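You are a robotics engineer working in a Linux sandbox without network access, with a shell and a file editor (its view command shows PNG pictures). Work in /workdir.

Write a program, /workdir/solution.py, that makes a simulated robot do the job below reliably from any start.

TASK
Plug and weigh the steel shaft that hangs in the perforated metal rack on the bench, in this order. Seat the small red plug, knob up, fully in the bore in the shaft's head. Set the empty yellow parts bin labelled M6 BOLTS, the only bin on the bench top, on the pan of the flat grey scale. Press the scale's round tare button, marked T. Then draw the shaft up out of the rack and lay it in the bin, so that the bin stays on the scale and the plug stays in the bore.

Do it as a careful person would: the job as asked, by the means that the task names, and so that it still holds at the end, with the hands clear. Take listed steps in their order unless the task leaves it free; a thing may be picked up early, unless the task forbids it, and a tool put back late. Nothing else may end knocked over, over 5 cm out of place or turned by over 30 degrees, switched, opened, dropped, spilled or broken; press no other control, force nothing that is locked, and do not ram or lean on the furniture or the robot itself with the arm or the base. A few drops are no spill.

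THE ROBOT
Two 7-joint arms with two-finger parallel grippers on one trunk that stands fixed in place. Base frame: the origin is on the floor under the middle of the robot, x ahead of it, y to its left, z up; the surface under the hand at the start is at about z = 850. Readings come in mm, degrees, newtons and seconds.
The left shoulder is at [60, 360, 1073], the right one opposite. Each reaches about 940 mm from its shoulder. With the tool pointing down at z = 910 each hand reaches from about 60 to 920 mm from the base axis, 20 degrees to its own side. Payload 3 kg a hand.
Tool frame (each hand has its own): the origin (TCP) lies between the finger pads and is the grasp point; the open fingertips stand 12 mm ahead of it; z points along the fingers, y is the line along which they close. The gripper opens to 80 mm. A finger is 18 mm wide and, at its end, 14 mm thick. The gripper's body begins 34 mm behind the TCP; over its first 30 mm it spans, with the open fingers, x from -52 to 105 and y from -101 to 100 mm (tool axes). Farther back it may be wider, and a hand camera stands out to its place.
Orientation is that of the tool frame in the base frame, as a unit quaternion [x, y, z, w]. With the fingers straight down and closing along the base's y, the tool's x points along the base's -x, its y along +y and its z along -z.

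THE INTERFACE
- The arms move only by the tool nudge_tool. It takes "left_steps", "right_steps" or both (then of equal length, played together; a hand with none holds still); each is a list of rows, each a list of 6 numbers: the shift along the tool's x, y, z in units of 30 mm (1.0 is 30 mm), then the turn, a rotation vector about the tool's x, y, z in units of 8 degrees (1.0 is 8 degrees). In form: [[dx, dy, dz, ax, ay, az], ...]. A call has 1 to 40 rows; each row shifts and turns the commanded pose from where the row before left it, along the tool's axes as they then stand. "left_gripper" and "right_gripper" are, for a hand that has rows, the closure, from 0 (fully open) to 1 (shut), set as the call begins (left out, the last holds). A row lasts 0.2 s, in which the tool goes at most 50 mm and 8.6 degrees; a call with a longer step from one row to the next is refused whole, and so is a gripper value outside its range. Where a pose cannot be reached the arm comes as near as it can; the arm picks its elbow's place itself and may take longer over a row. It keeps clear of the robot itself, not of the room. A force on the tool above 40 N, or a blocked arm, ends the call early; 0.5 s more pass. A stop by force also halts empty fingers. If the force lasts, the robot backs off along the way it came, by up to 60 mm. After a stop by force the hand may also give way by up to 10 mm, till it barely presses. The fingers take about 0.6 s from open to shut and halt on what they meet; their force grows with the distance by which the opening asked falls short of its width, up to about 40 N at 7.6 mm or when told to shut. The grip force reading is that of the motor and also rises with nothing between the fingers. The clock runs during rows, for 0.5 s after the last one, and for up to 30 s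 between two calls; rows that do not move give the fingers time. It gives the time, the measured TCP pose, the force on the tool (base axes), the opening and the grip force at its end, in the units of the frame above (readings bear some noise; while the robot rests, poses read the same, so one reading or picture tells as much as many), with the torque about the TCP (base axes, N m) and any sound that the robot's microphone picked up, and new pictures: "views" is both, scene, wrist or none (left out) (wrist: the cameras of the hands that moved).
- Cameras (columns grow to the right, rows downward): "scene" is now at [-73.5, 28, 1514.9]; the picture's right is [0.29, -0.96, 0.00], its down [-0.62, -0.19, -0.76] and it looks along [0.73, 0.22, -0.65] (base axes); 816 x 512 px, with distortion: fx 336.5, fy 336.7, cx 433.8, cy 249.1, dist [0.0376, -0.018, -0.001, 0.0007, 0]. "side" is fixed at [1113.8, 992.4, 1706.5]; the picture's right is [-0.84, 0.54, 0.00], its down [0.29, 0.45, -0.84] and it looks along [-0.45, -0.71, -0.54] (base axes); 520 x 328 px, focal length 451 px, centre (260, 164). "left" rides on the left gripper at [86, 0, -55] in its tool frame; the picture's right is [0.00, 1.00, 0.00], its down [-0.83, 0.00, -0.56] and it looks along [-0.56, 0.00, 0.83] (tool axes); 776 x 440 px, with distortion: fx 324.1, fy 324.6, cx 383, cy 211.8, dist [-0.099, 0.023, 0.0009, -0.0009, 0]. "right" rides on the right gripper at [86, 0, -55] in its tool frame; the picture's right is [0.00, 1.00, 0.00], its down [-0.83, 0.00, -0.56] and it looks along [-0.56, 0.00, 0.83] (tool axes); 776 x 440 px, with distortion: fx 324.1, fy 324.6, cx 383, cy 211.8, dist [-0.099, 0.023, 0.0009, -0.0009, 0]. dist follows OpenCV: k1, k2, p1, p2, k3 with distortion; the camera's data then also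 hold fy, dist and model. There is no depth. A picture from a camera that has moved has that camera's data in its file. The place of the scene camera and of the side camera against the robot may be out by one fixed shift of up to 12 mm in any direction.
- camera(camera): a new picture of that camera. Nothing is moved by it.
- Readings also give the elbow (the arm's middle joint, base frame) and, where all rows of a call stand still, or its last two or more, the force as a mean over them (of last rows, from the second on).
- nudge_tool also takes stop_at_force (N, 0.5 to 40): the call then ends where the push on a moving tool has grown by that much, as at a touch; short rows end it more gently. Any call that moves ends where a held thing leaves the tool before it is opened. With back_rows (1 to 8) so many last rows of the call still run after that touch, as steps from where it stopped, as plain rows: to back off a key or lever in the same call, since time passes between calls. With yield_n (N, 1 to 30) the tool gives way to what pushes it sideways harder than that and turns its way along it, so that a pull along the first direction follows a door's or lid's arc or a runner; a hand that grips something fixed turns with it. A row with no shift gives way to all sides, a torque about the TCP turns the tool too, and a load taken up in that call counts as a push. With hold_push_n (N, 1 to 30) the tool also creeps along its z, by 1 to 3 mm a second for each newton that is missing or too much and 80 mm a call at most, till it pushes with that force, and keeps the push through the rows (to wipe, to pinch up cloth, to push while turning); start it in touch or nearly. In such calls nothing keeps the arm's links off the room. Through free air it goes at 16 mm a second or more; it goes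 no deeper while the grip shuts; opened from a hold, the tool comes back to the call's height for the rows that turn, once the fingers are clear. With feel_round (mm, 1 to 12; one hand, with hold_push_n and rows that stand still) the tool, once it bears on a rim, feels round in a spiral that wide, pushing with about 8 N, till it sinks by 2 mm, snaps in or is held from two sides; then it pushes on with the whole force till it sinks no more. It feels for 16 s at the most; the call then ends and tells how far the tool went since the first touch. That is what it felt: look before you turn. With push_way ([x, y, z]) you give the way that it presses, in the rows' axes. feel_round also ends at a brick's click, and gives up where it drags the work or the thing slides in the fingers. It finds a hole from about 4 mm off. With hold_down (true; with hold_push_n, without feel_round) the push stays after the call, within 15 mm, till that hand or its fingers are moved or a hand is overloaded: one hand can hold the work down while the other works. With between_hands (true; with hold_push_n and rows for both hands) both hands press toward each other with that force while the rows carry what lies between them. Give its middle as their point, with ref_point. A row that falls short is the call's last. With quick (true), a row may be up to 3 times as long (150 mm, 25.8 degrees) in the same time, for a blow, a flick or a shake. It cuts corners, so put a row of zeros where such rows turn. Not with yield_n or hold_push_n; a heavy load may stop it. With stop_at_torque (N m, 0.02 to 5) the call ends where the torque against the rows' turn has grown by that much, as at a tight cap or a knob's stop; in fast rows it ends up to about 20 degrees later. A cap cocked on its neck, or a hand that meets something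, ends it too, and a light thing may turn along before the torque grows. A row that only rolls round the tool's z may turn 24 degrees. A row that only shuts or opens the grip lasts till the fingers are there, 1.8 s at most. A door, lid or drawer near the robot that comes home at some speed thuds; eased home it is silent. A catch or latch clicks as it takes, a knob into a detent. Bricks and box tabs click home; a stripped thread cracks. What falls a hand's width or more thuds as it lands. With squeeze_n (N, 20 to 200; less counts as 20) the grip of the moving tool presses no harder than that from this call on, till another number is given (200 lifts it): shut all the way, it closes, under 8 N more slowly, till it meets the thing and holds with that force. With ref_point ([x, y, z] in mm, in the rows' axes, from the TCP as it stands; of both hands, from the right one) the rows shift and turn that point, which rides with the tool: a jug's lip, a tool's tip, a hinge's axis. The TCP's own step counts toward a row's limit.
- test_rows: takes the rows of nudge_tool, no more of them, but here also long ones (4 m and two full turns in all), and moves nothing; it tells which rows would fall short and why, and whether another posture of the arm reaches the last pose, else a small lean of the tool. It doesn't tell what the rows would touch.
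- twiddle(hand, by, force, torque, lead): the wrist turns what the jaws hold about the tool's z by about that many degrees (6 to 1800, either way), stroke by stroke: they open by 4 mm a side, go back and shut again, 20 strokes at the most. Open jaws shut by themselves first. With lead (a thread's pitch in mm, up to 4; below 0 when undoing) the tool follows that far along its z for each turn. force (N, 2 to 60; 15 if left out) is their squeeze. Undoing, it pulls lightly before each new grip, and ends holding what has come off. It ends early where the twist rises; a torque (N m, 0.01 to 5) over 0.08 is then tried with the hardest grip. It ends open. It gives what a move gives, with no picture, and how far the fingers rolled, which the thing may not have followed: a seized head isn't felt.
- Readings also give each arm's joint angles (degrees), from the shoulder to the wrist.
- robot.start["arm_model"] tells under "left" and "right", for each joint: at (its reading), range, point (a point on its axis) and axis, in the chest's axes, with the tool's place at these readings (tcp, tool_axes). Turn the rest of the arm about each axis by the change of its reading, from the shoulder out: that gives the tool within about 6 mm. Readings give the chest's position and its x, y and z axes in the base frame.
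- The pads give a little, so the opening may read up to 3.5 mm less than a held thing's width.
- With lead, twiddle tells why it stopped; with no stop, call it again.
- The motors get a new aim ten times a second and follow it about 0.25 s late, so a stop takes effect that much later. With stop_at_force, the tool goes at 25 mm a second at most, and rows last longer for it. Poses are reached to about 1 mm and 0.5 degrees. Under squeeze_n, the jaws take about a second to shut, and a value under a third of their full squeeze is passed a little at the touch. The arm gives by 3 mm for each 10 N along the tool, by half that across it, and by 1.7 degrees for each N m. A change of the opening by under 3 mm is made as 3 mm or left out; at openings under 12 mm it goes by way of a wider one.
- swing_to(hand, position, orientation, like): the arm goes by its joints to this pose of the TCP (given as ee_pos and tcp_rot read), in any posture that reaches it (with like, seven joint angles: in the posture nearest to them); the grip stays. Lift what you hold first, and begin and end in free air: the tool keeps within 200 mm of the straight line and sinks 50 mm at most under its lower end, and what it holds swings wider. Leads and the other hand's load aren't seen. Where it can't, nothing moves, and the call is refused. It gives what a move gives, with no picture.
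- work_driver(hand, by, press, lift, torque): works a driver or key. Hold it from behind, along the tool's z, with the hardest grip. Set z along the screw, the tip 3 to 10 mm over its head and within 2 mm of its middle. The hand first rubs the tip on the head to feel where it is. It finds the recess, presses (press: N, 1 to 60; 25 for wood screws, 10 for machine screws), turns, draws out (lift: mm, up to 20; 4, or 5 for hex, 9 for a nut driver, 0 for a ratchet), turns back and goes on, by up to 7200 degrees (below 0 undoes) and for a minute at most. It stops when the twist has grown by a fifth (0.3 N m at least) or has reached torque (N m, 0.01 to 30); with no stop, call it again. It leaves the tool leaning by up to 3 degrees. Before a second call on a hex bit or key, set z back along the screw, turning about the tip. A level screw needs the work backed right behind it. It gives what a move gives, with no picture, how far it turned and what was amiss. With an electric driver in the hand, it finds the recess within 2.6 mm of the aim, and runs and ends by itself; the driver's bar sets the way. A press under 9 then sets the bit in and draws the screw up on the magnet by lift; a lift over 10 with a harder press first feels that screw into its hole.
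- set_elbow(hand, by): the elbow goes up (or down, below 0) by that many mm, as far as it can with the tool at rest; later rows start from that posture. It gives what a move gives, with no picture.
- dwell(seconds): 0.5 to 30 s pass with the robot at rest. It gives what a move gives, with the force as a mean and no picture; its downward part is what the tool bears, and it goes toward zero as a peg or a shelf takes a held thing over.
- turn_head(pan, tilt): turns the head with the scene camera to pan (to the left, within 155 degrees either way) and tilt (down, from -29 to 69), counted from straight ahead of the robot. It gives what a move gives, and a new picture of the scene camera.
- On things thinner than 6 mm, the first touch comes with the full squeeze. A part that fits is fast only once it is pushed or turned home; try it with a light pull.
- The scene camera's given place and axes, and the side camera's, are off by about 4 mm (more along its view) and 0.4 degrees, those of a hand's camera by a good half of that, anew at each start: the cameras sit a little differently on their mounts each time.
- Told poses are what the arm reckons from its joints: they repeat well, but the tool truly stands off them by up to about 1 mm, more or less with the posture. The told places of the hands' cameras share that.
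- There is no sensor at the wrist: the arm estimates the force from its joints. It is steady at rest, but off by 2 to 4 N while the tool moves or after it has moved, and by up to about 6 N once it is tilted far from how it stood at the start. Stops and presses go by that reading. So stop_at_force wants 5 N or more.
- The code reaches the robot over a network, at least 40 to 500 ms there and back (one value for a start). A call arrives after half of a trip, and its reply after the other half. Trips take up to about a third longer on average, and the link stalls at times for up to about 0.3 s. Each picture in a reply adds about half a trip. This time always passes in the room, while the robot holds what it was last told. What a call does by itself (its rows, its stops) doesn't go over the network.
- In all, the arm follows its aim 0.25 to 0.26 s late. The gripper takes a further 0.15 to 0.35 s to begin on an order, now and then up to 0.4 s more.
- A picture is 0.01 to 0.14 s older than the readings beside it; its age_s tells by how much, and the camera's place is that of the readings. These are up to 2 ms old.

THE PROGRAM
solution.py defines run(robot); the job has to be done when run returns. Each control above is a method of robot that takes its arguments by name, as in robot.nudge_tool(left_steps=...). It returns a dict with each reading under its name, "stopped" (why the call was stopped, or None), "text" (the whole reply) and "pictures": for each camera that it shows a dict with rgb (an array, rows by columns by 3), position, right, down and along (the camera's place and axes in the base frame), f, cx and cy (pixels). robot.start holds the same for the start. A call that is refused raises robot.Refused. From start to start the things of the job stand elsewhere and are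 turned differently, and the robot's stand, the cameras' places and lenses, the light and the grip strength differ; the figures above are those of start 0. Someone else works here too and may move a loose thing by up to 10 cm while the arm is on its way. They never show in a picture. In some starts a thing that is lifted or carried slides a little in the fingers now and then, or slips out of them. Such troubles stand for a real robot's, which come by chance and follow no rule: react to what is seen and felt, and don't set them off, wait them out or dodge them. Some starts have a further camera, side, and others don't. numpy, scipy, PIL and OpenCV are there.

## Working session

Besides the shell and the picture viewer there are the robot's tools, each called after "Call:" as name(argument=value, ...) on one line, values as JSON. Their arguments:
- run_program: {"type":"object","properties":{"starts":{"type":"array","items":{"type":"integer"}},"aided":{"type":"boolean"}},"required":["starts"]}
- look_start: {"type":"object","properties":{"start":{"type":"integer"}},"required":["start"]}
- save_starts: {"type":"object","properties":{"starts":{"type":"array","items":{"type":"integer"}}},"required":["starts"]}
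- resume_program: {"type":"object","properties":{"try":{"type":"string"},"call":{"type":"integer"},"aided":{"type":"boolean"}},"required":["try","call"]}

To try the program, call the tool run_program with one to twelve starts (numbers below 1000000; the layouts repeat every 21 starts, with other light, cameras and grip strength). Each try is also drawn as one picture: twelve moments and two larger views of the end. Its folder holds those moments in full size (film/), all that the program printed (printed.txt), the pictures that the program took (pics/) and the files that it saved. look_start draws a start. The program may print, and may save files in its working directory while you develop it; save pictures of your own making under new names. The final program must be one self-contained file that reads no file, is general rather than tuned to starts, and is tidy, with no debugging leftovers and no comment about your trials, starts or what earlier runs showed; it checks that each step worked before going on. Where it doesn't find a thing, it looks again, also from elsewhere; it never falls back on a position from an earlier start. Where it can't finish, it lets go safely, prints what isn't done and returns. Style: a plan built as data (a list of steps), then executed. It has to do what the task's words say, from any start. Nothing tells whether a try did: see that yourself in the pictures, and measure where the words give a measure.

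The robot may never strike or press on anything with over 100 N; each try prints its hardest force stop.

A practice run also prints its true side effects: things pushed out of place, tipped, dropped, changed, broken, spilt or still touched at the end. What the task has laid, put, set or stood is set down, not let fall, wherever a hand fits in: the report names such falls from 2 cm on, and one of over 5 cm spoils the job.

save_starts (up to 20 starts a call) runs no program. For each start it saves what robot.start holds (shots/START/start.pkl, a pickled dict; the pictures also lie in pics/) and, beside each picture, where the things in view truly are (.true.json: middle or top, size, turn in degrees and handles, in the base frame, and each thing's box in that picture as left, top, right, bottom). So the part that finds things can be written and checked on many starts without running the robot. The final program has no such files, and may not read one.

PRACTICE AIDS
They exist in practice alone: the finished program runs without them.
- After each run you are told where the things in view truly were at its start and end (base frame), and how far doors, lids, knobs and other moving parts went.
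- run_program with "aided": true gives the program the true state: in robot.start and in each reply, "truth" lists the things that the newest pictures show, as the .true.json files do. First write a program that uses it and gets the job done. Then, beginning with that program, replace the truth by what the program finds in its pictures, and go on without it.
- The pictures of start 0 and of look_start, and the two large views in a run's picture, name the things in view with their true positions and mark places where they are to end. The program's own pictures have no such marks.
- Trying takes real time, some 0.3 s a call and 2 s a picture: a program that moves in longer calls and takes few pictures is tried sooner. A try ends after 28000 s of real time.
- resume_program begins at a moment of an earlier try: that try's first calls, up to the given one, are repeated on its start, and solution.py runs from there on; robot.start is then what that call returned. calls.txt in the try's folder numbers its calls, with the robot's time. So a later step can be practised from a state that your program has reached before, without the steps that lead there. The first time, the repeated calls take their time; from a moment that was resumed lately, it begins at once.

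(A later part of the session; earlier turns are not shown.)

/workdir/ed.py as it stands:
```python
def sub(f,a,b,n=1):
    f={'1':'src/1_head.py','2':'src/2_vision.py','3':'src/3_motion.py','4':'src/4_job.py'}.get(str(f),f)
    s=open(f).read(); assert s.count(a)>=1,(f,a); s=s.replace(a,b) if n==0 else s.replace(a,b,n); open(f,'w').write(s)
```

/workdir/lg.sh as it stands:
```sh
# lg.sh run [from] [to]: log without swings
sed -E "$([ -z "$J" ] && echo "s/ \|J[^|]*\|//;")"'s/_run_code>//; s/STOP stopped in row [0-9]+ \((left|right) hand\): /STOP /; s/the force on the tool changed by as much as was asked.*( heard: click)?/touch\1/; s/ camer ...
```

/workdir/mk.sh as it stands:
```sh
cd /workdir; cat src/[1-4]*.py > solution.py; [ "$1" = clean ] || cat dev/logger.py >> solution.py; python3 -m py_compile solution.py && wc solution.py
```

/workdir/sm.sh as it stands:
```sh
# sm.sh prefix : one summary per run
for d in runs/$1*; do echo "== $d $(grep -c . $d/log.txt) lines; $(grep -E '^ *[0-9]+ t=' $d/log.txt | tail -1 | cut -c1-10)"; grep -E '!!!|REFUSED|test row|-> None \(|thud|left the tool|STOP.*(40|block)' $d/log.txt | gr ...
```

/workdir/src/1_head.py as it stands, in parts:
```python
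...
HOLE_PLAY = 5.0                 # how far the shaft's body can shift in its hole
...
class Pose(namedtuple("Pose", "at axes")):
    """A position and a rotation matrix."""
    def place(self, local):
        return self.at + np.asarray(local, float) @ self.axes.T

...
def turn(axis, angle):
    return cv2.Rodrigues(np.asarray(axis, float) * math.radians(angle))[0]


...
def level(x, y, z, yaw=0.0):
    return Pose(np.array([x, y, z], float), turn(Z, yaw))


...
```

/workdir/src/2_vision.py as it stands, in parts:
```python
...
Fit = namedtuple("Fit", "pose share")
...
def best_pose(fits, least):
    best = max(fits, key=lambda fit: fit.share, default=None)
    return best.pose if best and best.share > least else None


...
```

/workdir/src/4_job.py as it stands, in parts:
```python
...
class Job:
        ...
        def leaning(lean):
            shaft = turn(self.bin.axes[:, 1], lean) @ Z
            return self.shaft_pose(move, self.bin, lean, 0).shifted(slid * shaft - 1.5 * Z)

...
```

Call:
run_program(starts=[3014,3012,0,1,12,17], aided=true)

```text
start 3014: the program ran to its end; ended at 297 s after 147 calls; force stops 0; side effects: none; picture: runs/055_start3014/film.png
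truly, at the start (base frame, mm): red bore plug middle [641.0, -707.0, 867.0], turned -22.0 degrees; shaft bore at A4 top [750.0, -168.0, 999.0], turned -90.0 degrees; yellow parts bin middle [575.0, 42.0, 893.0], turned -169.0 degrees; kitchen scale pan top [573.0, -380.0, 868.0], turned -90.0 degrees; kitchen scale tare button middle [469.0, -435.0, 869.0], slid to -0.0 (shut 0.0, open 2.0); steel shaft middle [750.0, -168.0, 948.0], turned -16.0 degrees; kitchen scale middle [555.0, -380.0, 859.0], turned -90.0 degrees
truly, at the end (base frame, mm): red bore plug middle [569.0, -471.0, 900.0], turned -2.0 degrees; shaft bore at A4 top [569.0, -430.0, 895.0], turned -173.0 degrees; yellow parts bin middle [577.0, -372.0, 911.0], turned 1.0 degrees; kitchen scale pan top [573.0, -380.0, 868.0], turned -90.0 degrees; kitchen scale tare button middle [469.0, -435.0, 869.0], slid to -0.0 (shut 0.0, open 2.0); steel shaft middle [569.0, -379.0, 889.0], turned -10.0 degrees
truly, parts that move: kitchen scale tare button slides from 0 (shut) to 2 (open) mm: -0 at the start, -0 to 1.7 on the way, -0 at the end; clamp wedge bolt slides from 0 (shut) to 72 (open) mm: 0 at the start, 0 to 0 on the way, 0 at the end; right bench drawer slides from 0 (shut) to 340 (open) mm: 0 at the start, 0 to 0 on the way, 0 at the end; leak tester start button slides from 0 (shut) to 4 (open) mm: -0 at the start, -0 to -0 on the way, -0 at the end; left bench drawer slides from 0 (shut) to 340 (open) mm: 0 at the start, 0 to 0 on the way, 0 at the end
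lay the shaft in the bin: hook
lay the shaft in the bin: the shaft does not stand in the rack as it did
lay the shaft in the bin: the shaft does not stand in the rack as it did
lay the shaft in the bin: the fingers have no good hold of the shaft
lay the shaft in the bin: the shaft does not stand in the rack as it did
Done.

start 3012: the program ran to its end; ended at 251 s after 131 calls; force stops 0; side effects: none; picture: runs/055_start3012/film.png
truly, at the start (base frame, mm): red bore plug middle [335.0, -274.0, 867.0], turned 65.0 degrees; shaft bore at A4 top [550.0, 232.0, 999.0], turned -90.0 degrees; yellow parts bin middle [357.0, 329.0, 893.0], turned -163.0 degrees; kitchen scale pan top [373.0, 20.0, 868.0], turned -90.0 degrees; kitchen scale tare button middle [269.0, -35.0, 869.0], slid to -0.0 (shut 0.0, open 2.0); steel shaft middle [550.0, 232.0, 948.0], turned -16.0 degrees; clamp wedge bolt middle [720.0, 590.0, 1138.0], slid to 0.0 (shut 0.0, open 72.0); red sealing clamp middle [791.0, 700.0, 1232.0], turned to 100.0 degrees (shut 0.0, open 100.0)
truly, at the end (base frame, mm): red bore plug middle [367.0, 116.0, 900.0], turned 179.0 degrees; shaft bore at A4 top [367.0, 75.0, 895.0], turned -1.0 degrees; yellow parts bin middle [377.0, 23.0, 911.0], turned 180.0 degrees; kitchen scale pan top [373.0, 20.0, 868.0], turned -90.0 degrees; kitchen scale tare button middle [269.0, -35.0, 869.0], slid to -0.0 (shut 0.0, open 2.0); steel shaft middle [368.0, 24.0, 889.0], turned 10.0 degrees
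truly, parts that move: kitchen scale tare button slides from 0 (shut) to 2 (open) mm: -0 at the start, -0 to 1.7 on the way, -0 at the end; clamp wedge bolt slides from 0 (shut) to 72 (open) mm: 0 at the start, 0 to 0 on the way, 0 at the end; red sealing clamp turns from 0 (shut) to 100 (open) degrees: 100 at the start, 100 to 100 on the way, 100 at the end; right bench drawer slides from 0 (shut) to 340 (open) mm: 0 at the start, 0 to 0 on the way, 0 at the end; left bench drawer slides from 0 (shut) to 340 (open) mm: 0 at the start, 0 to 0 on the way, 0 at the end
lay the shaft in the bin: hook
lay the shaft in the bin: the shaft does not stand in the rack as it did
Done.

start 0: the program ran to its end; ended at 256 s after 117 calls; force stops 0; side effects: none; picture: runs/055_start0/film.png
truly, at the start (base frame, mm): red bore plug middle [637.0, -281.0, 867.0], turned -26.0 degrees; shaft bore at A4 top [800.0, 182.0, 999.0], turned -90.0 degrees; yellow parts bin middle [603.0, 329.0, 893.0], turned 172.0 degrees; kitchen scale pan top [623.0, -30.0, 868.0], turned -90.0 degrees; kitchen scale tare button middle [519.0, -85.0, 869.0], slid to -0.0 (shut 0.0, open 2.0); steel shaft middle [800.0, 182.0, 948.0], turned -16.0 degrees; kitchen scale middle [605.0, -30.0, 859.0], turned -90.0 degrees
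truly, at the end (base frame, mm): red bore plug middle [621.0, 65.0, 899.0], turned 5.0 degrees; shaft bore at A4 top [622.0, 25.0, 895.0], turned -4.0 degrees; yellow parts bin middle [630.0, -31.0, 911.0], turned 179.0 degrees; kitchen scale pan top [623.0, -30.0, 868.0], turned -90.0 degrees; kitchen scale tare button middle [519.0, -85.0, 869.0], slid to -0.0 (shut 0.0, open 2.0); steel shaft middle [623.0, -26.0, 890.0], turned 5.0 degrees
truly, parts that move: kitchen scale tare button slides from 0 (shut) to 2 (open) mm: -0 at the start, -0 to 1.6 on the way, -0 at the end; clamp wedge bolt slides from 0 (shut) to 72 (open) mm: 0 at the start, 0 to 0 on the way, 0 at the end; right bench drawer slides from 0 (shut) to 340 (open) mm: 0 at the start, 0 to 0 on the way, 0 at the end; left bench drawer slides from 0 (shut) to 340 (open) mm: 0 at the start, 0 to 0 on the way, 0 at the end; leak tester start button slides from 0 (shut) to 4 (open) mm: -0 at the start, -0 to -0 on the way, -0 at the end
lay the shaft in the bin: hook
lay the shaft in the bin: the shaft does not stand in the rack as it did
Done.

start 1: the program ran to its end; ended at 211 s after 114 calls; force stops 0; side effects: none; picture: runs/055_start1/film.png
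truly, at the start (base frame, mm): red bore plug middle [459.0, -862.0, 867.0], turned 50.0 degrees; shaft bore at A4 top [550.0, -368.0, 999.0], turned -90.0 degrees; yellow parts bin middle [350.0, -124.0, 893.0], turned -71.0 degrees; kitchen scale pan top [373.0, -580.0, 868.0], turned -90.0 degrees; kitchen scale tare button middle [269.0, -635.0, 869.0], slid to -0.0 (shut 0.0, open 2.0); steel shaft middle [550.0, -368.0, 948.0], turned -16.0 degrees; clamp wedge bolt middle [720.0, -10.0, 1138.0], slid to 0.0 (shut 0.0, open 72.0); red sealing clamp middle [791.0, 100.0, 1232.0], turned to 100.0 degrees (shut 0.0, open 100.0); leak tester start button middle [510.0, 128.0, 886.0], slid to -0.0 (shut 0.0, open 4.0); laser marker door middle [590.0, 359.0, 1061.0], turned to 0.0 degrees (shut 0.0, open 115.0); kitchen scale middle [355.0, -580.0, 859.0], turned -90.0 degrees; leak tester power switch middle [507.0, 177.0, 879.0], turned to 0.0 degrees (shut 0.0, open 90.0)
truly, at the end (base frame, mm): red bore plug middle [364.0, -490.0, 899.0], turned 179.0 degrees; shaft bore at A4 top [364.0, -531.0, 895.0], turned -11.0 degrees; yellow parts bin middle [377.0, -586.0, 911.0], turned 180.0 degrees; kitchen scale pan top [373.0, -580.0, 868.0], turned -90.0 degrees; kitchen scale tare button middle [269.0, -635.0, 869.0], slid to -0.0 (shut 0.0, open 2.0); steel shaft middle [365.0, -582.0, 890.0], turned 2.0 degrees
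truly, parts that move: kitchen scale tare button slides from 0 (shut) to 2 (open) mm: -0 at the start, -0 to 1.6 on the way, -0 at the end; clamp wedge bolt slides from 0 (shut) to 72 (open) mm: 0 at the start, 0 to 0 on the way, 0 at the end; red sealing clamp turns from 0 (shut) to 100 (open) degrees: 100 at the start, 100 to 100 on the way, 100 at the end; leak tester start button slides from 0 (shut) to 4 (open) mm: -0 at the start, -0 to -0 on the way, -0 at the end; laser marker door turns from 0 (shut) to 115 (open) degrees: 0 at the start, 0 to 0 on the way, 0 at the end; leak tester power switch turns from 0 (shut) to 90 (open) degrees: 0 at the start, 0 to 0 on the way, 0 at the end; right bench drawer slides from 0 (shut) to 340 (open) mm: 0 at the start, 0 to 0 on the way, 0 at the end; left bench drawer slides from 0 (shut) to 340 (open) mm: 0 at the start, 0 to 0 on the way, 0 at the end
lay the shaft in the bin: hook
lay the shaft in the bin: the shaft does not stand in the rack as it did
Done.

start 12: the program ran to its end; ended at 337 s after 192 calls; force stops 0; side effects: none; picture: runs/055_start12/film.png
truly, at the start (base frame, mm): red bore plug middle [648.0, -243.0, 867.0], turned 110.0 degrees; shaft bore at A4 top [750.0, 332.0, 999.0], turned -90.0 degrees; yellow parts bin middle [538.0, 532.0, 893.0], turned -47.0 degrees; kitchen scale pan top [573.0, 120.0, 868.0], turned -90.0 degrees; kitchen scale tare button middle [469.0, 65.0, 869.0], slid to -0.0 (shut 0.0, open 2.0); steel shaft middle [750.0, 332.0, 948.0], turned -16.0 degrees; kitchen scale middle [555.0, 120.0, 859.0], turned -90.0 degrees
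truly, at the end (base frame, mm): red bore plug middle [573.0, 25.0, 899.0], turned 179.0 degrees; shaft bore at A4 top [573.0, 66.0, 895.0], turned -177.0 degrees; yellow parts bin middle [580.0, 122.0, 911.0], turned 1.0 degrees; kitchen scale pan top [573.0, 120.0, 868.0], turned -90.0 degrees; kitchen scale tare button middle [469.0, 65.0, 869.0], slid to -0.0 (shut 0.0, open 2.0); steel shaft middle [573.0, 117.0, 890.0], turned -27.0 degrees
truly, parts that move: kitchen scale tare button slides from 0 (shut) to 2 (open) mm: -0 at the start, -0 to 1.6 on the way, -0 at the end; clamp wedge bolt slides from 0 (shut) to 72 (open) mm: 0 at the start, 0 to 0 on the way, 0 at the end; right bench drawer slides from 0 (shut) to 340 (open) mm: 0 at the start, 0 to 0 on the way, 0 at the end; leak tester start button slides from 0 (shut) to 4 (open) mm: -0 at the start, -0 to -0 on the way, -0 at the end; left bench drawer slides from 0 (shut) to 340 (open) mm: 0 at the start, 0 to 0 on the way, 0 at the end; leak tester power switch turns from 0 (shut) to 90 (open) degrees: 0 at the start, 0 to 0 on the way, 0 at the end
seat the plug in the shaft's bore: the fingers have no good hold of the plug
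seat the plug in the shaft's bore: the fingers have no good hold of the plug
lay the shaft in the bin: hook
lay the shaft in the bin: the plugged shaft is neither in the rack nor in the bin
lay the shaft in the bin: the shaft does not stand in the rack as it did
Done.

start 17: the program ran to its end; ended at 441 s after 207 calls; force stops 0; side effects: none; picture: runs/055_start17/film.png
truly, at the start (base frame, mm): red bore plug middle [373.0, -395.0, 867.0], turned 55.0 degrees; shaft bore at A4 top [550.0, 32.0, 999.0], turned -90.0 degrees; yellow parts bin middle [349.0, 212.0, 893.0], turned -170.0 degrees; kitchen scale pan top [373.0, -180.0, 868.0], turned -90.0 degrees; kitchen scale tare button middle [269.0, -235.0, 869.0], slid to -0.0 (shut 0.0, open 2.0); steel shaft middle [550.0, 32.0, 948.0], turned -16.0 degrees; clamp wedge bolt middle [720.0, 390.0, 1138.0], slid to 0.0 (shut 0.0, open 72.0); red sealing clamp middle [791.0, 500.0, 1232.0], turned to 100.0 degrees (shut 0.0, open 100.0); black jar lid middle [870.0, -330.0, 934.0], turned -90.0 degrees; inspection stamp middle [805.0, -255.0, 887.0], turned -90.0 degrees; steel parts dish middle [710.0, -500.0, 871.0], turned -90.0 degrees; rust oil jar middle [870.0, -330.0, 894.0], turned -90.0 degrees
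truly, at the end (base frame, mm): red bore plug middle [371.0, -91.0, 899.0], turned 178.0 degrees; shaft bore at A4 top [369.0, -132.0, 895.0], turned -1.0 degrees; yellow parts bin middle [377.0, -188.0, 911.0], turned -180.0 degrees; kitchen scale pan top [373.0, -180.0, 868.0], turned -90.0 degrees; kitchen scale tare button middle [269.0, -235.0, 869.0], slid to -0.0 (shut 0.0, open 2.0); steel shaft middle [368.0, -183.0, 890.0], turned 25.0 degrees
truly, parts that move: kitchen scale tare button slides from 0 (shut) to 2 (open) mm: -0 at the start, -0 to 1.6 on the way, -0 at the end; clamp wedge bolt slides from 0 (shut) to 72 (open) mm: 0 at the start, 0 to 0 on the way, 0 at the end; red sealing clamp turns from 0 (shut) to 100 (open) degrees: 100 at the start, 100 to 100 on the way, 100 at the end; right bench drawer slides from 0 (shut) to 340 (open) mm: 0 at the start, 0 to 0 on the way, 0 at the end; leak tester start button slides from 0 (shut) to 4 (open) mm: -0 at the start, -0 to -0 on the way, -0 at the end; left bench drawer slides from 0 (shut) to 340 (open) mm: 0 at the start, 0 to 0 on the way, 0 at the end
lay the shaft in the bin: hook
lay the shaft in the bin: the shaft does not stand in the rack as it did
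lay the shaft in the bin: the shaft does not stand in the rack as it did
lay the shaft in the bin: the fingers have no good hold of the shaft
lay the shaft in the bin: the fingers have no good hold of the shaft
lay the shaft in the bin: the shaft does not stand in the rack as it did
lay the shaft in the bin: the shaft does not stand in the rack as it did
lay the shaft in the bin: the shaft does not stand in the rack as it did
lay the shaft in the bin: the shaft does not stand in the rack as it did
lay the shaft in the bin: the fingers have no good hold of the shaft
lay the shaft in the bin: the shaft does not stand in the rack as it did
Done.
```

```bash
cd /workdir && for r in 055_start17 055_start3014 055_start12; do echo "=== $r"; n=$(grep -n HOOK runs/$r/log.txt | cut -d: -f1); tail -n +$n runs/$r/log.txt | sed -E 's/ \|J[^|]*\|//; s/STOP stopped in row [0-9]+ \((left|right) hand\): /STOP /; s/the force on the tool changed by as much as was asked.*/touch/' | grep -v "swing\|test ok\|find_bin\|close_up\|TRUE plug" | cut -c1-150 | head -120; done
```

```text
=== 055_start17
HOOK lean 153.24025323680317 14.395057676504972
 90 t=197 attempt>lay_shaft>carry l [ 534.6   38.8 1049.7] F[-0.4 -2.2 -6.6] g43.2
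          TRUE shaft [547.0, 31.0, 976.0] -14.0 11
 91 t=199 carry>settle>feel l [ 534.7   38.1 1042.8] F[ 0.7 -0.4 -9.6] g43.2 STOP touch
          TRUE shaft [548.0, 30.0, 970.0] -13.0 13
 92 t=200 carry>settle>feel l [ 534.5   38.3 1042.6] F[ 0.5 -0.7 -6.2] g43.2 STOP touch
          TRUE shaft [548.0, 30.0, 969.0] -13.0 13
 93 t=203 carry>release>grip l [ 533.7   38.2 1042.8] F[-2.   0.2  1. ] g80.0
          TRUE shaft [549.0, 30.0, 969.0] -13.0 13
 94 t=205 attempt>lay_shaft>carry l [ 476.6   44.  1089. ] F[-2.1 -1.8  0.9] g80.0
!!! lay the shaft in the bin: hook
      choose(114) -> ('left', 11, 'azimuth=-19 spin=180 early=0') (1.3s)
        share 0.92/0.65
100 t=214 attempt>lay_shaft>picture camera {'camera': 'left'}
        share 0.83/0.5
      find_shaft -> [566.   22.2 881.5] yaw -0.5 lean 12.2 (0.1s)
!!! lay the shaft in the bin: the shaft does not stand in the rack as it did
      choose(114) -> ('left', 16, 'azimuth=-4 spin=180 early=0') (0.6s)
        share 0.93/0.65
105 t=222 attempt>lay_shaft>picture camera {'camera': 'left'}
        share 0.94/0.5
      find_shaft -> [585.4   9.5 882.5] yaw -1.3 lean 18.8 (0.3s)
!!! lay the shaft in the bin: the shaft does not stand in the rack as it did
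      choose(114) -> ('left', 10, 'azimuth=-4 spin=180 early=0') (1.0s)
        share 0.94/0.65
110 t=230 attempt>lay_shaft>picture camera {'camera': 'left'}
        share 0.93/0.5
      find_shaft -> [584.8  10.7 882.4] yaw -1.2 lean 18.3 (0.2s)
111 t=233 attempt>lay_shaft>move l [ 506.4   40.1 1046. ] F[-1.7 -0.2  0.5] g80.0
112 t=236 attempt>lay_shaft>feel l [ 540.    35.1 1037.9] F[-2.9 -0.3  0.2] g80.0
113 t=238 lay_shaft>grasp>grip l [ 540.1   35.4 1038. ] F[-3.  -1.1  0.2] g43.2
          TRUE shaft [549.0, 29.0, 969.0] -13.0 12
114 t=241 carry>carry>move l [ 550.7   30.2 1175.8] F[-2.   0.4 -9.4] g40.4
          TRUE shaft [542.0, 30.0, 1103.0] -12.0 1
!!! lay the shaft in the bin: the fingers have no good hold of the shaft
115 t=243 make_safe>still_holds>grip l [ 550.8   30.2 1176. ] F[-1.8  0.4 -9.1] g40.4
116 t=250 _run_code>attempt>make_safe l [ 543.    33.4 1046.7] F[-0.6 -1.8 -9.5] g40.4
          TRUE shaft [550.0, 25.0, 974.0] -11.0 14
117 t=252 make_safe>still_holds>grip l [ 543.    33.5 1046.3] F[ -1.3  -1.3 -10.1] g40.4
          TRUE shaft [550.0, 26.0, 973.0] -12.0 14
118 t=254 make_safe>settle>feel l [ 541.4   35.2 1041.3] F[-3.6 -0.7 -7.5] g40.4 STOP touch
          TRUE shaft [552.0, 26.0, 969.0] -11.0 17
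119 t=255 make_safe>settle>feel l [ 540.8   34.8 1040.5] F[-1.4 -0.6 -4.7] g40.4 STOP touch
          TRUE shaft [552.0, 24.0, 969.0] -11.0 18
120 t=257 make_safe>release>grip l [ 540.9   34.9 1040.8] F[-2.5  0.1  2.1] g65.6
          TRUE shaft [552.0, 25.0, 968.0] -11.0 18
121 t=259 attempt>make_safe>rise l [ 541.1   35.2 1098.5] F[-1.1  0.5  1.7] g65.6
          TRUE shaft [552.0, 29.0, 968.0] -6.0 20
      choose(114) -> ('left', 8, 'azimuth=-19 spin=180 early=0') (1.1s)
        share 0.93/0.65
127 t=269 attempt>lay_shaft>picture camera {'camera': 'left'}
        share 0.92/0.5
      find_shaft -> [575.6  11.7 881.5] yaw -1.5 lean 18.9 (0.3s)
128 t=272 attempt>lay_shaft>move l [ 500.4   53.8 1044.2] F[-0.9 -1.   1. ] g80.0
129 t=275 attempt>lay_shaft>feel l [ 533.4   42.4 1037.5] F[-1.8 -1.4  1.5] g80.0
130 t=277 lay_shaft>grasp>grip l [ 533.3   42.6 1037.4] F[-1.4 -1.4  1.5] g43.0
131 t=279 carry>carry>move l [ 549.6   28.9 1120. ] F[-1.6 -2.7 -0.1] g0.0 STOP the held thing left the tool; the commanded pose is now the measured o
          TRUE shaft [547.0, 32.0, 969.0] -9.0 9
!!! lay the shaft in the bin: the fingers have no good hold of the shaft
      choose(114) -> ('left', 7, 'azimuth=-19 spin=180 early=0') (1.0s)
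        share 0.93/0.65
136 t=287 attempt>lay_shaft>picture camera {'camera': 'left'}
        share 0.88/0.5
      find_shaft -> [558.7  26.2 880.8] yaw -0.2 lean 8.0 (0.2s)
!!! lay the shaft in the bin: the shaft does not stand in the rack as it did
      choose(114) -> ('left', 16, 'azimuth=-4 spin=180 early=0') (1.1s)
        share 0.92/0.65
141 t=296 attempt>lay_shaft>picture camera {'camera': 'left'}
        share 0.92/0.5
      find_shaft -> [580.1  14.4 882. ] yaw -0.8 lean 15.3 (0.3s)
!!! lay the shaft in the bin: the shaft does not stand in the rack as it did
      choose(114) -> ('right', 7, 'azimuth=99 spin=180 early=0') (1.3s)
        share 0.95/0.65
148 t=310 attempt>lay_shaft>picture camera {'camera': 'right'}
        share 0.86/0.5
      find_shaft -> [561.   24.  881.1] yaw -0.3 lean 9.4 (0.2s)
!!! lay the shaft in the bin: the shaft does not stand in the rack as it did
      choose(114) -> ('left', 12, 'azimuth=-19 spin=180 early=0') (0.7s)
        share 0.93/0.65
157 t=330 attempt>lay_shaft>picture camera {'camera': 'left'}
        share 0.89/0.5
      find_shaft -> [580.9  15.8 881.9] yaw -0.8 lean 15.4 (0.3s)
!!! lay the shaft in the bin: the shaft does not stand in the rack as it did
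      choose(114) -> ('left', 6, 'azimuth=-19 spin=180 early=0') (1.2s)
        share 0.92/0.65
162 t=340 attempt>lay_shaft>picture camera {'camera': 'left'}
        share 0.87/0.5
      find_shaft -> [580.1  16.7 881.6] yaw -0.7 lean 14.8 (0.2s)
163 t=343 attempt>lay_shaft>move l [ 509.7   44.5 1049. ] F[-2.1 -2.   1.8] g80.0
164 t=346 attempt>lay_shaft>feel l [ 542.5   34.6 1040.8] F[-0.4 -1.3  0.5] g80.0
165 t=348 lay_shaft>grasp>grip l [ 542.5   34.1 1041.1] F[-2.3 -0.9  1.6] g42.4
166 t=350 carry>carry>move l [ 550.1   30.2 1176.3] F[-2.6 -0.2 -9.2] g41.2
          TRUE shaft [543.0, 32.0, 1104.0] -10.0 0
!!! lay the shaft in the bin: the fingers have no good hold of the shaft
167 t=352 make_safe>still_holds>grip l [ 550.1   30.1 1176. ] F[-2.5 -0.1 -9.2] g41.2
          TRUE shaft [543.0, 32.0, 1103.0] -10.0 0
168 t=359 _run_code>attempt>make_safe l [ 545.    33.  1051.4] F[-1.2 -1.7 -7.6] g41.2
          TRUE shaft [550.0, 31.0, 978.0] -10.0 10
169 t=360 make_safe>still_holds>grip l [ 545.1   33.1 1051.3] F[-1.3 -1.8 -7.7] g41.2
170 t=362 make_safe>settle>feel l [ 543.3   33.7 1042.5] F[-3.  -2.  -4.2] g41.2 STOP touch
          TRUE shaft [552.0, 30.0, 970.0] -10.0 13
171 t=364 make_safe>settle>feel l [ 543.    34.5 1042.4] F[-1.2  0.1 -5.1] g41.2 STOP touch
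172 t=366 make_safe>release>grip l [ 542.5   34.6 1042.8] F[-2.4 -0.7  1.5] g66.2
          TRUE shaft [551.0, 30.0, 970.0] -10.0 13
173 t=368 attempt>make_safe>rise l [ 543.5   34.6 1097.4] F[-2.3 -1.3 -0.8] g66.2
          TRUE shaft [549.0, 30.0, 970.0] -10.0 14
      choose(114) -> ('left', 10, 'azimuth=-4 spin=180 early=0') (1.2s)
        share 0.94/0.65
179 t=378 attempt>lay_shaft>picture camera {'camera': 'left'}
        share 0.95/0.5
      find_shaft -> [589.5  14.5 883.1] yaw -1.1 lean 19.6 (0.3s)
!!! lay the shaft in the bin: the shaft does not stand in the rack as it did
      choose(114) -> ('left', 6, 'azimuth=-4 spin=180 early=0') (1.2s)
        share 0.93/0.65
185 t=388 attempt>lay_shaft>picture camera {'camera': 'left'}
        share 0.94/0.5
      find_shaft -> [587.8  14.4 882.8] yaw -1.1 lean 18.9 (0.3s)
186 t=391 attempt>lay_shaft>move l [ 504.6   37.8 1045.1] F[-1.8 -0.5 -0.1] g80.0
187 t=394 attempt>lay_shaft>feel l [ 539.2   34.5 1039. ] F[-3.4  0.1  0.8] g80.0
188 t=396 lay_shaft>grasp>grip l [ 539.4   34.7 1039.2] F[-3.2  0.3  0.3] g42.8
=== 055_start3014
HOOK lean 254.85645853617493 12.211611616811807
 86 t=177 attempt>lay_shaft>carry r [ 746.3 -184.4 1051.1] F[-0.9  3.8 -8. ] g43.5
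          TRUE shaft [749.0, -171.0, 977.0] -15.0 11
 87 t=179 carry>settle>feel r [ 746.2 -183.7 1043. ] F[ 0.9  6.  -6.2] g43.5 STOP touch
          TRUE shaft [749.0, -169.0, 969.0] -15.0 12
 88 t=180 carry>settle>feel r [ 746.3 -183.7 1043. ] F[ 1.   6.2 -6.3] g43.5 STOP touch
 89 t=183 carry>release>grip r [ 746.1 -184.6 1043.1] F[-0.3  4.4  0.3] g80.0
 90 t=184 attempt>lay_shaft>carry r [ 693.2 -191.3 1100.4] F[1.1 3.1 0.3] g80.0
!!! lay the shaft in the bin: hook
      choose(120) -> ('right', 13, 'azimuth=-14 spin=180 early=0') (1.3s)
        share 0.97/0.65
 95 t=192 attempt>lay_shaft>picture camera {'camera': 'right'}
        share 0.79/0.5
      find_shaft -> [ 752.9 -150.2  880.1] yaw 0.3 lean 12.1 (0.3s)
!!! lay the shaft in the bin: the shaft does not stand in the rack as it did
      choose(120) -> ('right', 19, 'azimuth=-14 spin=180 early=0') (1.3s)
        share 0.97/0.65
100 t=200 attempt>lay_shaft>picture camera {'camera': 'right'}
        share 0.88/0.5
      find_shaft -> [ 755.9 -125.7  883.4] yaw 0.5 lean 20.1 (0.3s)
!!! lay the shaft in the bin: the shaft does not stand in the rack as it did
      choose(120) -> ('right', 19, 'azimuth=-29 spin=180 early=0') (1.2s)
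        share 0.96/0.65
105 t=208 attempt>lay_shaft>picture camera {'camera': 'right'}
        share 0.89/0.5
      find_shaft -> [ 756.2 -125.9  883.2] yaw 0.6 lean 19.9 (0.3s)
106 t=210 attempt>lay_shaft>move r [ 719.7 -174.3 1057.3] F[ 1.3  2.9 -0.8] g80.0
107 t=211 attempt>lay_shaft>move r [ 721.5 -172.5 1057.4] F[ 1.6  2.3 -0.8] g80.0
108 t=214 attempt>lay_shaft>feel r [ 747.1 -181.6 1037.4] F[0.6 3.5 1.3] g80.0
109 t=216 lay_shaft>grasp>grip r [ 747.8 -183.  1036.9] F[0.7 0.3 0. ] g46.1
          TRUE shaft [750.0, -169.0, 969.0] -14.0 12
110 t=218 carry>carry>move r [ 748.3 -168.4 1176.5] F[ 2.   2.4 -9.4] g43.2
          TRUE shaft [753.0, -170.0, 1104.0] -19.0 6
!!! lay the shaft in the bin: the fingers have no good hold of the shaft
111 t=220 make_safe>still_holds>grip r [ 748.3 -168.3 1176.4] F[ 2.   2.4 -9.5] g43.2
          TRUE shaft [753.0, -170.0, 1103.0] -19.0 6
112 t=227 _run_code>attempt>make_safe r [ 747.8 -179.6 1046. ] F[ 1.8  3.  -9.3] g43.2
          TRUE shaft [754.0, -164.0, 975.0] -20.0 14
113 t=229 make_safe>still_holds>grip r [ 747.8 -179.8 1045.9] F[ 1.8  2.8 -9.3] g43.2
114 t=231 make_safe>settle>feel r [ 747.5 -181.9 1038.5] F[ 2.2  1.4 -7.4] g43.2 STOP touch
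          TRUE shaft [754.0, -161.0, 969.0] -20.0 17
115 t=232 make_safe>settle>feel r [ 747.7 -182.7 1037.9] F[ 0.8  2.6 -8.6] g43.2 STOP touch
          TRUE shaft [755.0, -161.0, 969.0] -20.0 18
116 t=234 make_safe>release>grip r [ 747.6 -182.7 1037.9] F[ 1.2  1.8 -2.4] g68.2
          TRUE shaft [752.0, -164.0, 967.0] -17.0 22
117 t=236 attempt>make_safe>rise r [ 747.1 -182.6 1097.4] F[1.4 2.9 0.5] g68.2
          TRUE shaft [753.0, -164.0, 967.0] -18.0 22
      choose(120) -> ('right', 19, 'azimuth=-44 spin=180 early=0') (0.7s)
        share 0.97/0.65
122 t=243 attempt>lay_shaft>picture camera {'camera': 'right'}
        share 0.88/0.5
      find_shaft -> [ 764.7 -131.5  881.6] yaw 1.7 lean 22.5 (0.3s)
!!! lay the shaft in the bin: the shaft does not stand in the rack as it did
      choose(120) -> ('right', 19, 'azimuth=-44 spin=180 early=0') (1.1s)
        share 0.95/0.65
127 t=251 attempt>lay_shaft>picture camera {'camera': 'right'}
        share 0.83/0.5
      find_shaft -> [ 764.  -131.5  881.6] yaw 1.6 lean 22.3 (0.3s)
128 t=254 attempt>lay_shaft>move r [ 716.9 -176.1 1053.7] F[ 1.   2.  -0.7] g80.0
129 t=256 attempt>lay_shaft>feel r [ 740.2 -189.6 1032.6] F[1.2 2.9 0.6] g80.0
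130 t=258 lay_shaft>grasp>grip r [ 740.2 -188.5 1033.5] F[2.6 5.3 1.6] g43.5
131 t=261 carry>carry>move r [ 750.6 -169.6 1174.6] F[  1.5   1.1 -10.9] g43.5
          TRUE shaft [751.0, -171.0, 1103.0] -18.0 1
132 t=264 carry>carry>move r [ 571.6 -287.1 1052. ] F[ 1.7  2.  -8.1] g43.5
          TRUE shaft [572.0, -288.0, 980.0] -18.0 1
133 t=266 lower_shaft>settle>feel r [ 570.6 -286.9 1033.1] F[ 1.1  0.6 -6.3] g43.5 STOP touch
          TRUE shaft [571.0, -288.0, 961.0] -18.0 1
134 t=268 lower_shaft>settle>feel r [ 571.3 -287.8 1033.2] F[ 1.3  1.3 -7.1] g43.5 STOP touch
135 t=274 carry>carry>move r [ 572.6 -444.3  932.3] F[-1.7  2.1 -5.5] g43.2
          TRUE bin [577.0, -373.0, 911.0] 1.0 0
          TRUE shaft [572.0, -376.0, 908.0] -36.0 71
136 t=277 lower_shaft>settle>feel r [ 572.4 -452.3  913.7] F[-1.3 -0.6 -5.1] g43.2 STOP touch
          TRUE shaft [572.0, -382.0, 898.0] -26.0 78
137 t=278 lower_shaft>settle>feel r [ 572.4 -452.1  912.6] F[-0.7 -1.4 -6.2] g43.2 STOP touch
          TRUE bin [577.0, -372.0, 911.0] 1.0 0
          TRUE shaft [572.0, -381.0, 897.0] -26.0 78
138 t=281 lower_shaft>release>grip r [ 572.3 -452.1  912.6] F[-1.1  0.5  1.7] g56.3
          TRUE shaft [569.0, -379.0, 889.0] -10.0 84
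139 t=283 lay_shaft>lower_shaft>rise r [ 572.6 -452.1  972.1] F[-1.5  2.4 -0.5] g56.3
140 t=284 lay_shaft>lower_shaft>rise r [ 572.1 -451.5 1072. ] F[-0.8  0.1  0.5] g56.3
        share 0.94/0.65
143 t=287 attempt>shaft_is_in_bin>picture camera {'camera': 'right'}
      shows_laid_plug -> True (0.1s)
      find_scale -> [ 572.  -374.6  868. ] yaw 2.1 (0.8s)
      text_width -> 48.5 (0.0s)
!!! Done.
=== 055_start12
HOOK lean 159.57116365151043 20.172811493585655
135 t=238 attempt>lay_shaft>carry l [ 729.2  340.3 1044.3] F[ 5.  -6.2 -8.3] g43.3
          TRUE shaft [754.0, 331.0, 975.0] -15.0 20
136 t=240 carry>settle>feel l [ 728.3  340.1 1036.5] F[ 5.4 -5.4 -2.3] g43.3 STOP touch
          TRUE shaft [753.0, 330.0, 968.0] -15.0 21
137 t=241 carry>settle>feel l [ 728.1  340.3 1036.4] F[ 5.4 -5.4 -1.9] g43.3 STOP touch
          TRUE shaft [753.0, 331.0, 967.0] -15.0 21
138 t=243 carry>release>grip l [ 728.1  340.3 1036.4] F[ 5.4 -5.5  1.4] g80.0
          TRUE shaft [754.0, 330.0, 967.0] -14.0 22
139 t=244 attempt>lay_shaft>carry l [ 672.4  357.  1076.4] F[ 4.5 -3.2  0.3] g80.0
!!! lay the shaft in the bin: hook
140 t=245 attempt>make_safe>rise l [ 672.7  357.3 1098.6] F[ 4.1 -4.7  0.2] g80.0
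      choose(114) -> ('left', 1, 'azimuth=-17 spin=0 early=0') (1.0s)
        share 0.94/0.65
147 t=256 attempt>lay_shaft>picture camera {'camera': 'left'}
        share 0.43/0.5
      find_shaft -> None (0.2s)
149 t=260 lay_shaft>inspect>picture camera {'camera': 'left'}
      find_bore -> None (0.0s)
        share 0.91/0.65
152 t=262 lay_shaft>shaft_is_in_bin>picture camera {'camera': 'left'}
      shows_laid_plug -> False (0.1s)
      find_scale -> [572.6 121.3 868. ] yaw 1.0 (0.8s)
      text_width -> 29.0 (0.0s)
!!! lay the shaft in the bin: the plugged shaft is neither in the rack nor in the bin
157 t=275 attempt>make_safe>rise r [ 400.   119.9 1098.4] F[-1.1  0.7 -0.1] g79.6
      choose(114) -> ('left', 0, 'azimuth=-17 spin=0 early=0') (0.9s)
        share 0.94/0.65
165 t=288 attempt>lay_shaft>picture camera {'camera': 'left'}
        share 0.55/0.5
      find_shaft -> [783.7 319.6 883.8] yaw -1.3 lean 21.4 (0.4s)
!!! lay the shaft in the bin: the shaft does not stand in the rack as it did
      choose(114) -> ('left', 8, 'azimuth=-17 spin=0 early=0') (1.0s)
        share 0.94/0.65
172 t=300 attempt>lay_shaft>picture camera {'camera': 'left'}
        share 0.69/0.5
      find_shaft -> [782.  320.1 883.7] yaw -1.2 lean 20.6 (0.3s)
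173 t=301 attempt>lay_shaft>move l [ 695.6  350.2 1042.6] F[ 5.2 -3.9  2.6] g80.0
174 t=304 attempt>lay_shaft>feel l [ 727.9  339.8 1037.5] F[ 4.7 -5.5  1.1] g80.0
175 t=306 lay_shaft>grasp>grip l [ 727.9  340.  1037.4] F[ 4.9 -5.6  1. ] g43.3
176 t=308 carry>carry>move l [ 749.1  331.7 1175.9] F[ 5.5 -3.5 -8.5] g43.3
          TRUE shaft [749.0, 331.0, 1100.0] -14.0 0
177 t=311 carry>carry>move l [ 574.2  210.1 1050.1] F[ 3.  -2.5 -7.2] g43.1
          TRUE shaft [575.0, 211.0, 974.0] -47.0 1
178 t=313 lower_shaft>settle>feel l [ 574.6  210.5 1037.7] F[ 4.4 -3.3 -5.2] g43.1 STOP touch
          TRUE shaft [576.0, 212.0, 961.0] -48.0 1
179 t=314 lower_shaft>settle>feel l [ 573.9  210.6 1037.7] F[ 5.1 -3.  -4.6] g43.1 STOP touch
          TRUE shaft [575.0, 212.0, 961.0] -48.0 1
180 t=320 carry>carry>move l [574.9  48.3 933.7] F[ 1.3 -0.1 -4.4] g43.1
          TRUE bin [580.0, 122.0, 911.0] 2.0 0
          TRUE shaft [576.0, 121.0, 908.0] -72.0 71
181 t=322 lower_shaft>settle>feel l [575.   41.  911.9] F[ 1.3 -0.6 -3.7] g43.1 STOP touch
          TRUE shaft [576.0, 116.0, 896.0] -63.0 79
182 t=324 lower_shaft>settle>feel l [574.4  39.9 911.3] F[ 1.5 -0.9 -5.9] g43.1 STOP touch
          TRUE shaft [575.0, 115.0, 896.0] -60.0 79
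183 t=326 lower_shaft>release>grip l [575.1  41.  911.5] F[ 0.9 -0.2  0.4] g56.2
          TRUE shaft [573.0, 117.0, 890.0] -27.0 84
184 t=327 lay_shaft>lower_shaft>rise l [574.8  41.4 971.6] F[ 0.7 -1.3 -1.7] g56.2
185 t=328 lay_shaft>lower_shaft>rise l [ 574.    41.4 1071.4] F[-0.8 -0.6  0. ] g56.2
        share 0.96/0.65
188 t=330 attempt>shaft_is_in_bin>picture camera {'camera': 'left'}
      shows_laid_plug -> True (0.1s)
      find_scale -> [572.6 122.3 868. ] yaw 1.0 (0.9s)
      text_width -> 48.0 (0.0s)
!!! Done.
```

```bash
cd /workdir && cat > /tmp/e.py <<'EOF'
from ed import sub
sub(2,'''    axes = turn(turn(Z, yaw) @ Y, lean)
    return Pose(level(x, y, z, yaw).place(HOLE_PLAY''','''    axes = turn(turn(Z, yaw) @ Y, abs(lean))
    return Pose(level(x, y, z, yaw).place(HOLE_PLAY''')
EOF
PYTHONPATH=. python3 /tmp/e.py; python3 /tmp/tf.py 'runs/055*' | cut -c1-110;  python3 /tmp/tf.py 'runs/0[2-4][1-35-9]_*' > /tmp/o.txt; wc -l /tmp/o.txt; grep -v "hang \[1.0[5-9]\]" /tmp/o.txt | cut -c1-110
```

```text
055_start0/pics/100_left.png lean 0 hang [1.08] other 0.33 lean 0.9 tip [796.7 180.4 882.1] 0.6s
055_start0/pics/117_left.png lean 19 hang [] other 0.84 lean 19.0 tip [777.8 159.8 885. ] 0.3s
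055_start0/pics/122_left.png lean 20 hang [] other 0.97 lean 20.1 tip [776.  157.4 883.6] 0.4s
055_start1/pics/095_right.png lean 0 hang [1.07] other 0.34 lean 1.5 tip [ 549.4 -369.3  882.2] 0.5s
055_start1/pics/111_right.png lean 19 hang [] other 0.95 lean 18.8 tip [ 524.  -352.1  882.8] 0.3s
055_start1/pics/116_right.png lean 18 hang [] other 0.96 lean 18.0 tip [ 525.6 -352.9  882.6] 0.4s
055_start12/pics/156_left.png lean 0 hang [0.96] other 0.32 lean 29.6 tip [696.  350.4 882.5] 0.5s
055_start12/pics/175_left.png None hang [] other 0.43 lean 21.2 tip [783.5 320.1 883.4] 0.3s
055_start12/pics/195_left.png lean 21 hang [] other 0.55 lean 21.4 tip [783.8 319.6 883.8] 0.3s
055_start12/pics/203_left.png lean 21 hang [] other 0.69 lean 20.6 tip [782.1 320.2 883.7] 0.4s
055_start17/pics/111_left.png lean 0 hang [1.07] other 0.32 lean 5.9 tip [555.6  29.5 882.4] 0.6s
055_start17/pics/128_left.png lean 12 hang [] other 0.83 lean 12.2 tip [566.   22.2 881.5] 0.3s
055_start17/pics/134_left.png lean 12 hang [] other 0.85 lean 11.6 tip [564.6  22.3 881. ] 0.3s
055_start17/pics/139_left.png lean 11 hang [] other 0.89 lean 11.4 tip [564.3  22.6 880.8] 0.3s
055_start17/pics/159_left.png lean 19 hang [] other 0.92 lean 18.9 tip [575.7  11.8 881.5] 0.3s
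055_start17/pics/169_left.png lean 8 hang [] other 0.88 lean 8.0 tip [558.8  26.1 880.8] 0.3s
055_start17/pics/175_left.png lean 8 hang [] other 0.86 lean 7.9 tip [558.5  25.9 880.9] 0.3s
055_start17/pics/183_right.png lean 9 hang [] other 0.86 lean 9.4 tip [561.1  24.  881.1] 0.3s
055_start17/pics/193_left.png lean 8 hang [] other 0.84 lean 8.1 tip [558.8  26.  880.8] 0.3s
055_start17/pics/198_left.png lean 8 hang [] other 0.86 lean 7.8 tip [558.4  26.3 880.5] 0.4s
055_start17/pics/217_left.png lean 12 hang [] other 0.91 lean 12.4 tip [567.   23.7 881.1] 0.3s
055_start17/pics/224_left.png lean 12 hang [] other 0.93 lean 12.1 tip [566.4  23.7 881.1] 0.3s
055_start3012/pics/111_left.png lean 0 hang [1.08] other 0.32 lean 1.5 tip [549.1 232.2 882.3] 0.4s
055_start3012/pics/128_left.png lean 16 hang [] other 0.87 lean 15.7 tip [539.2 211.1 882.7] 0.2s
055_start3012/pics/136_left.png lean 16 hang [] other 0.96 lean 15.8 tip [538.5 210.9 882.2] 0.2s
055_start3014/pics/103_right.png lean 0 hang [1.07] other 0.32 lean 6.5 tip [ 756.6 -169.   882.4] 0.4s
055_start3014/pics/119_right.png lean 12 hang [] other 0.79 lean 12.1 tip [ 752.9 -150.2  880.1] 0.3s
055_start3014/pics/125_right.png lean 12 hang [] other 0.72 lean 11.8 tip [ 753.  -151.3  881. ] 0.3s
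055_start3014/pics/130_right.png lean 11 hang [] other 0.66 lean 11.4 tip [ 752.9 -152.   881.2] 0.3s
055_start3014/pics/150_right.png lean 22 hang [] other 0.88 lean 22.5 tip [ 764.8 -131.5  881.6] 0.3s
055_start3014/pics/155_right.png lean 22 hang [] other 0.83 lean 22.3 tip [ 764.1 -131.5  881.6] 0.3s
61 /tmp/o.txt
041_start2006/pics/220_right.png lean 0 hang [1.0] other 0.35 lean 29.4 tip [ 701.5 -199.1  882.5] 0.4s
045_start3/pics/175_right.png lean 22 hang [] other 0.96 lean 22.1 tip [739.9 275.1 883.1] 0.3s
045_start3/pics/182_right.png lean 22 hang [] other 0.97 lean 22.0 tip [739.6 275.2 883.2] 0.3s
045_start3/pics/190_right.png lean 22 hang [] other 0.97 lean 22.1 tip [739.8 275.1 883.2] 0.3s
045_start3/pics/198_right.png lean 22 hang [] other 0.96 lean 22.2 tip [740.1 275.1 883.1] 0.3s
045_start3/pics/205_right.png lean 22 hang [] other 0.96 lean 22.0 tip [739.5 275.  883.3] 0.4s
045_start3/pics/217_right.png lean 22 hang [] other 0.97 lean 22.0 tip [739.7 275.4 883.2] 0.3s
045_start3/pics/229_right.png lean 22 hang [] other 0.97 lean 22.1 tip [739.9 275.3 883.2] 0.3s
045_start3/pics/241_right.png lean 22 hang [] other 0.97 lean 22.1 tip [739.8 274.8 883.1] 0.3s
045_start3/pics/253_right.png lean 22 hang [] other 0.97 lean 22.1 tip [739.7 275.1 883.2] 0.3s
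045_start3/pics/265_right.png lean 22 hang [] other 0.97 lean 22.0 tip [739.7 275.3 883.1] 0.3s
045_start3/pics/277_right.png lean 22 hang [] other 0.97 lean 22.1 tip [740.  275.4 883.1] 0.3s
046_start12/pics/129_left.png lean 0 hang [0.97] other 0.32 lean 29.6 tip [696.1 349.2 882.6] 0.4s
046_start12/pics/141_left.png lean 0 hang [0.96] other 0.33 lean 29.4 tip [697.1 350.8 882.5] 0.4s
046_start32/pics/189_right.png lean 0 hang [0.99] other 0.31 lean 29.6 tip [ 701.9 -200.7  882.8] 0.5s
049_start10/pics/157_left.png None hang [] None 0.1s
049_start15/pics/120_right.png None hang [] None 0.1s
049_start3/pics/136_right.png None hang [] None 0.1s
```

```bash
cd /workdir && cat > /tmp/e.py <<'EOF'
from ed import sub
sub(2,'''                fits.append(Fit(pose, share))
    return best_pose(fits, 0.5)''','''                fits.append(Fit(pose, share))
    return best_pose(fits, 0.45)''')
sub(4,'''TIP_REST = -85.0 ''','''TIP_REST = -91.0 ''')
sub(4,'''        def leaning(lean):
            shaft''','''        def leaning(lean):
            """A little low, since a tip that left the floor would swing toward the lip."""
            shaft''')
EOF
PYTHONPATH=. python3 /tmp/e.py; sh mk.sh; awk 'length>120' src/*.py; rm -rf src_bak7; cp -r src src_bak7; sed -n '/def shaft_draw/,/def hands_clear/p' src/4_job.py
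```

```text
 1712 10449 86388 solution.py
    def shaft_draw(self, move):
        """To the head, and upright and up with it till the tip is clear of the rack."""
        hanging, hold = hanging_shaft(self.bore.at), level(0, 0, 0, move.azimuth).then(shaft_hold(move))
        grip, upright = (self.leaning or hanging).then(hold), hanging.then(hold)
        back = -grip.axes[:, 2]
        return [grip.shifted(75 * back + 45 * Z), grip.shifted(35 * back), grip,
                upright.shifted(50 * Z), upright.shifted((TIP_CARRY - hanging.at[2]) * Z)]

    def shaft_pose(self, move, bin_pose, lean, rise):
        """The tool with the shaft's tip `rise` above the bin's floor, and its head leaning toward the lip."""
        roll = wrap(move.azimuth - bin_pose.yaw) * (1 - move.early) * max(1 - lean / 50, 0)
        edge = np.array([TIP_REST + min(rise, 20), -10 * (bin_pose.axes[:, 1] @ self.rack.axes[:, 0]), WALL + rise])
        tip = Pose(edge, turn(Y, lean)).then(level(-TIP_RADIUS, 0, 0, roll))
        return bin_pose.then(tip).then(shaft_hold(move))

    def shaft_route(self, bin_pose, least=4):
        options = []
        for (hand, arm), spin, aside, early in itertools.product(
                self.body.arms.items(), (180, 0), range(-60, 76, 15), (0, 0.5, 1)):
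            move = ShaftMove(arm.bearing(self.bore.at) + aside * SIDE[hand], spin, early)
            if abs(wrap(move.azimuth - bin_pose.yaw)) < 170:
                way = [*self.shaft_draw(move), self.shaft_pose(move, bin_pose, 0, TIP_CARRY - PAN_TOP - WALL),
                       *(self.shaft_pose(move, bin_pose, lean, 0) for lean in (0, 10, 20, 30, 40, 50, 66, 82))]
                options.append(Option(hand, [*way, way[-1].shifted(150 * Z)], 3 * (spin == 0) + early, move))
        low_bin = block(bin_pose, BIN_SOLID.min(0), BIN_SOLID.max(0) * [1, 1, 0.4])
        return self.body.choose(options, [*self.blocks("bin", "shaft"), low_bin], least)

    def lay_shaft(self):
        route = self.shaft_route(self.bin, least=0)
        if route is None:
            raise Setback("no arm can lay the shaft in the bin where it stands", Job.place_bin)
        hand, move = route.hand, route.choice
        self.view_bin([hand])
        if not self.bin_is_centred(2):
            raise Setback("the bin no longer stands on the pan", Job.place_bin)
        self.begin(route)
        seen = find_shaft(self.body.picture(hand), self.bore.at)
        if seen is None:
            if self.inspect(self.bore.at, 240, partial(find_bore, near=self.bore.at, within=20)):
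                raise Setback("the plug is no longer in the bore", Job.seat_plug)
            if self.shaft_is_in_bin():
                return
            raise Setback("the plugged shaft is neither in the rack nor in the bin")
        known, self.leaning = self.leaning or hanging_shaft(self.bore.at), seen if seen.lean else None
        if apart(seen, known) > 12:
            raise Setback("the shaft does not stand in the rack as it did")
        _, near, grip, *draw = self.shaft_draw(move)
        self.body.move(hand, [near], gap=OPENING, within=1.5)
        if self.body.feel(hand, [grip], 8)["stopped"]:
            self.body.move(hand, [near])
            raise Setback("the hand met something on its way to the shaft's head")
        self.grasp(hand, HEAD_GAP, "shaft")
        self.carry(hand, draw, self.body.gap(hand) + np.array([-0.5, 2]), "shaft", step=30)     # held as it was taken
        self.lower_shaft(hand, move)

    def lower_shaft(self, hand, move):
        """Stand the drawn shaft's tip in the bin, and lean the shaft over till it lies."""
        upright = self.shaft_pose(move, self.bin, 0, 0)
        way = [self.shaft_pose(move, self.bin, 0, rise) for rise in (TIP_CARRY - PAN_TOP - WALL, 30)]
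        self.carry(hand, [*way, upright.shifted(16 * Z)], WEAK_GAP, "shaft")
        self.body.settle(hand, [upright.shifted(-8 * Z)], 7)
        self.check_hold(hand, WEAK_GAP, "shaft")
        slid = self.body.pose(hand).at[2] - upright.at[2]

        def leaning(lean):
            """A little low, since a tip that left the floor would swing toward the lip."""
            shaft = turn(self.bin.axes[:, 1], lean) @ Z
            return self.shaft_pose(move, self.bin, lean, 0).shifted(slid * shaft - 1.5 * Z)

        self.trail = [leaning(lean) for lean in range(80, -1, -5)]      # the safe way out now leads on, not back
        self.carry(hand, [leaning(lean) for lean in range(0, 71, 5)], WEAK_GAP, "shaft", step=20, swing=6)
        self.body.settle(hand, [leaning(lean) for lean in (74, 78, 82)], 8)
        self.release(hand, 56)
        self.rise(hand, 60)
        self.rise(hand, 100)

    def shaft_is_in_bin(self):
        """The plug lies in the bin with its stem out of sight, and the bin, still on the pan, is weighed as loaded."""
        self.view_bin()
        plugged = shows_laid_plug(self.body.picture(self.route.hand), self.bin)
        width = self.view_display()
        return plugged and self.bin_is_centred(3) and width is not None and width > NOUGHT_WIDTH[1]

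    def hands_clear(self):
```

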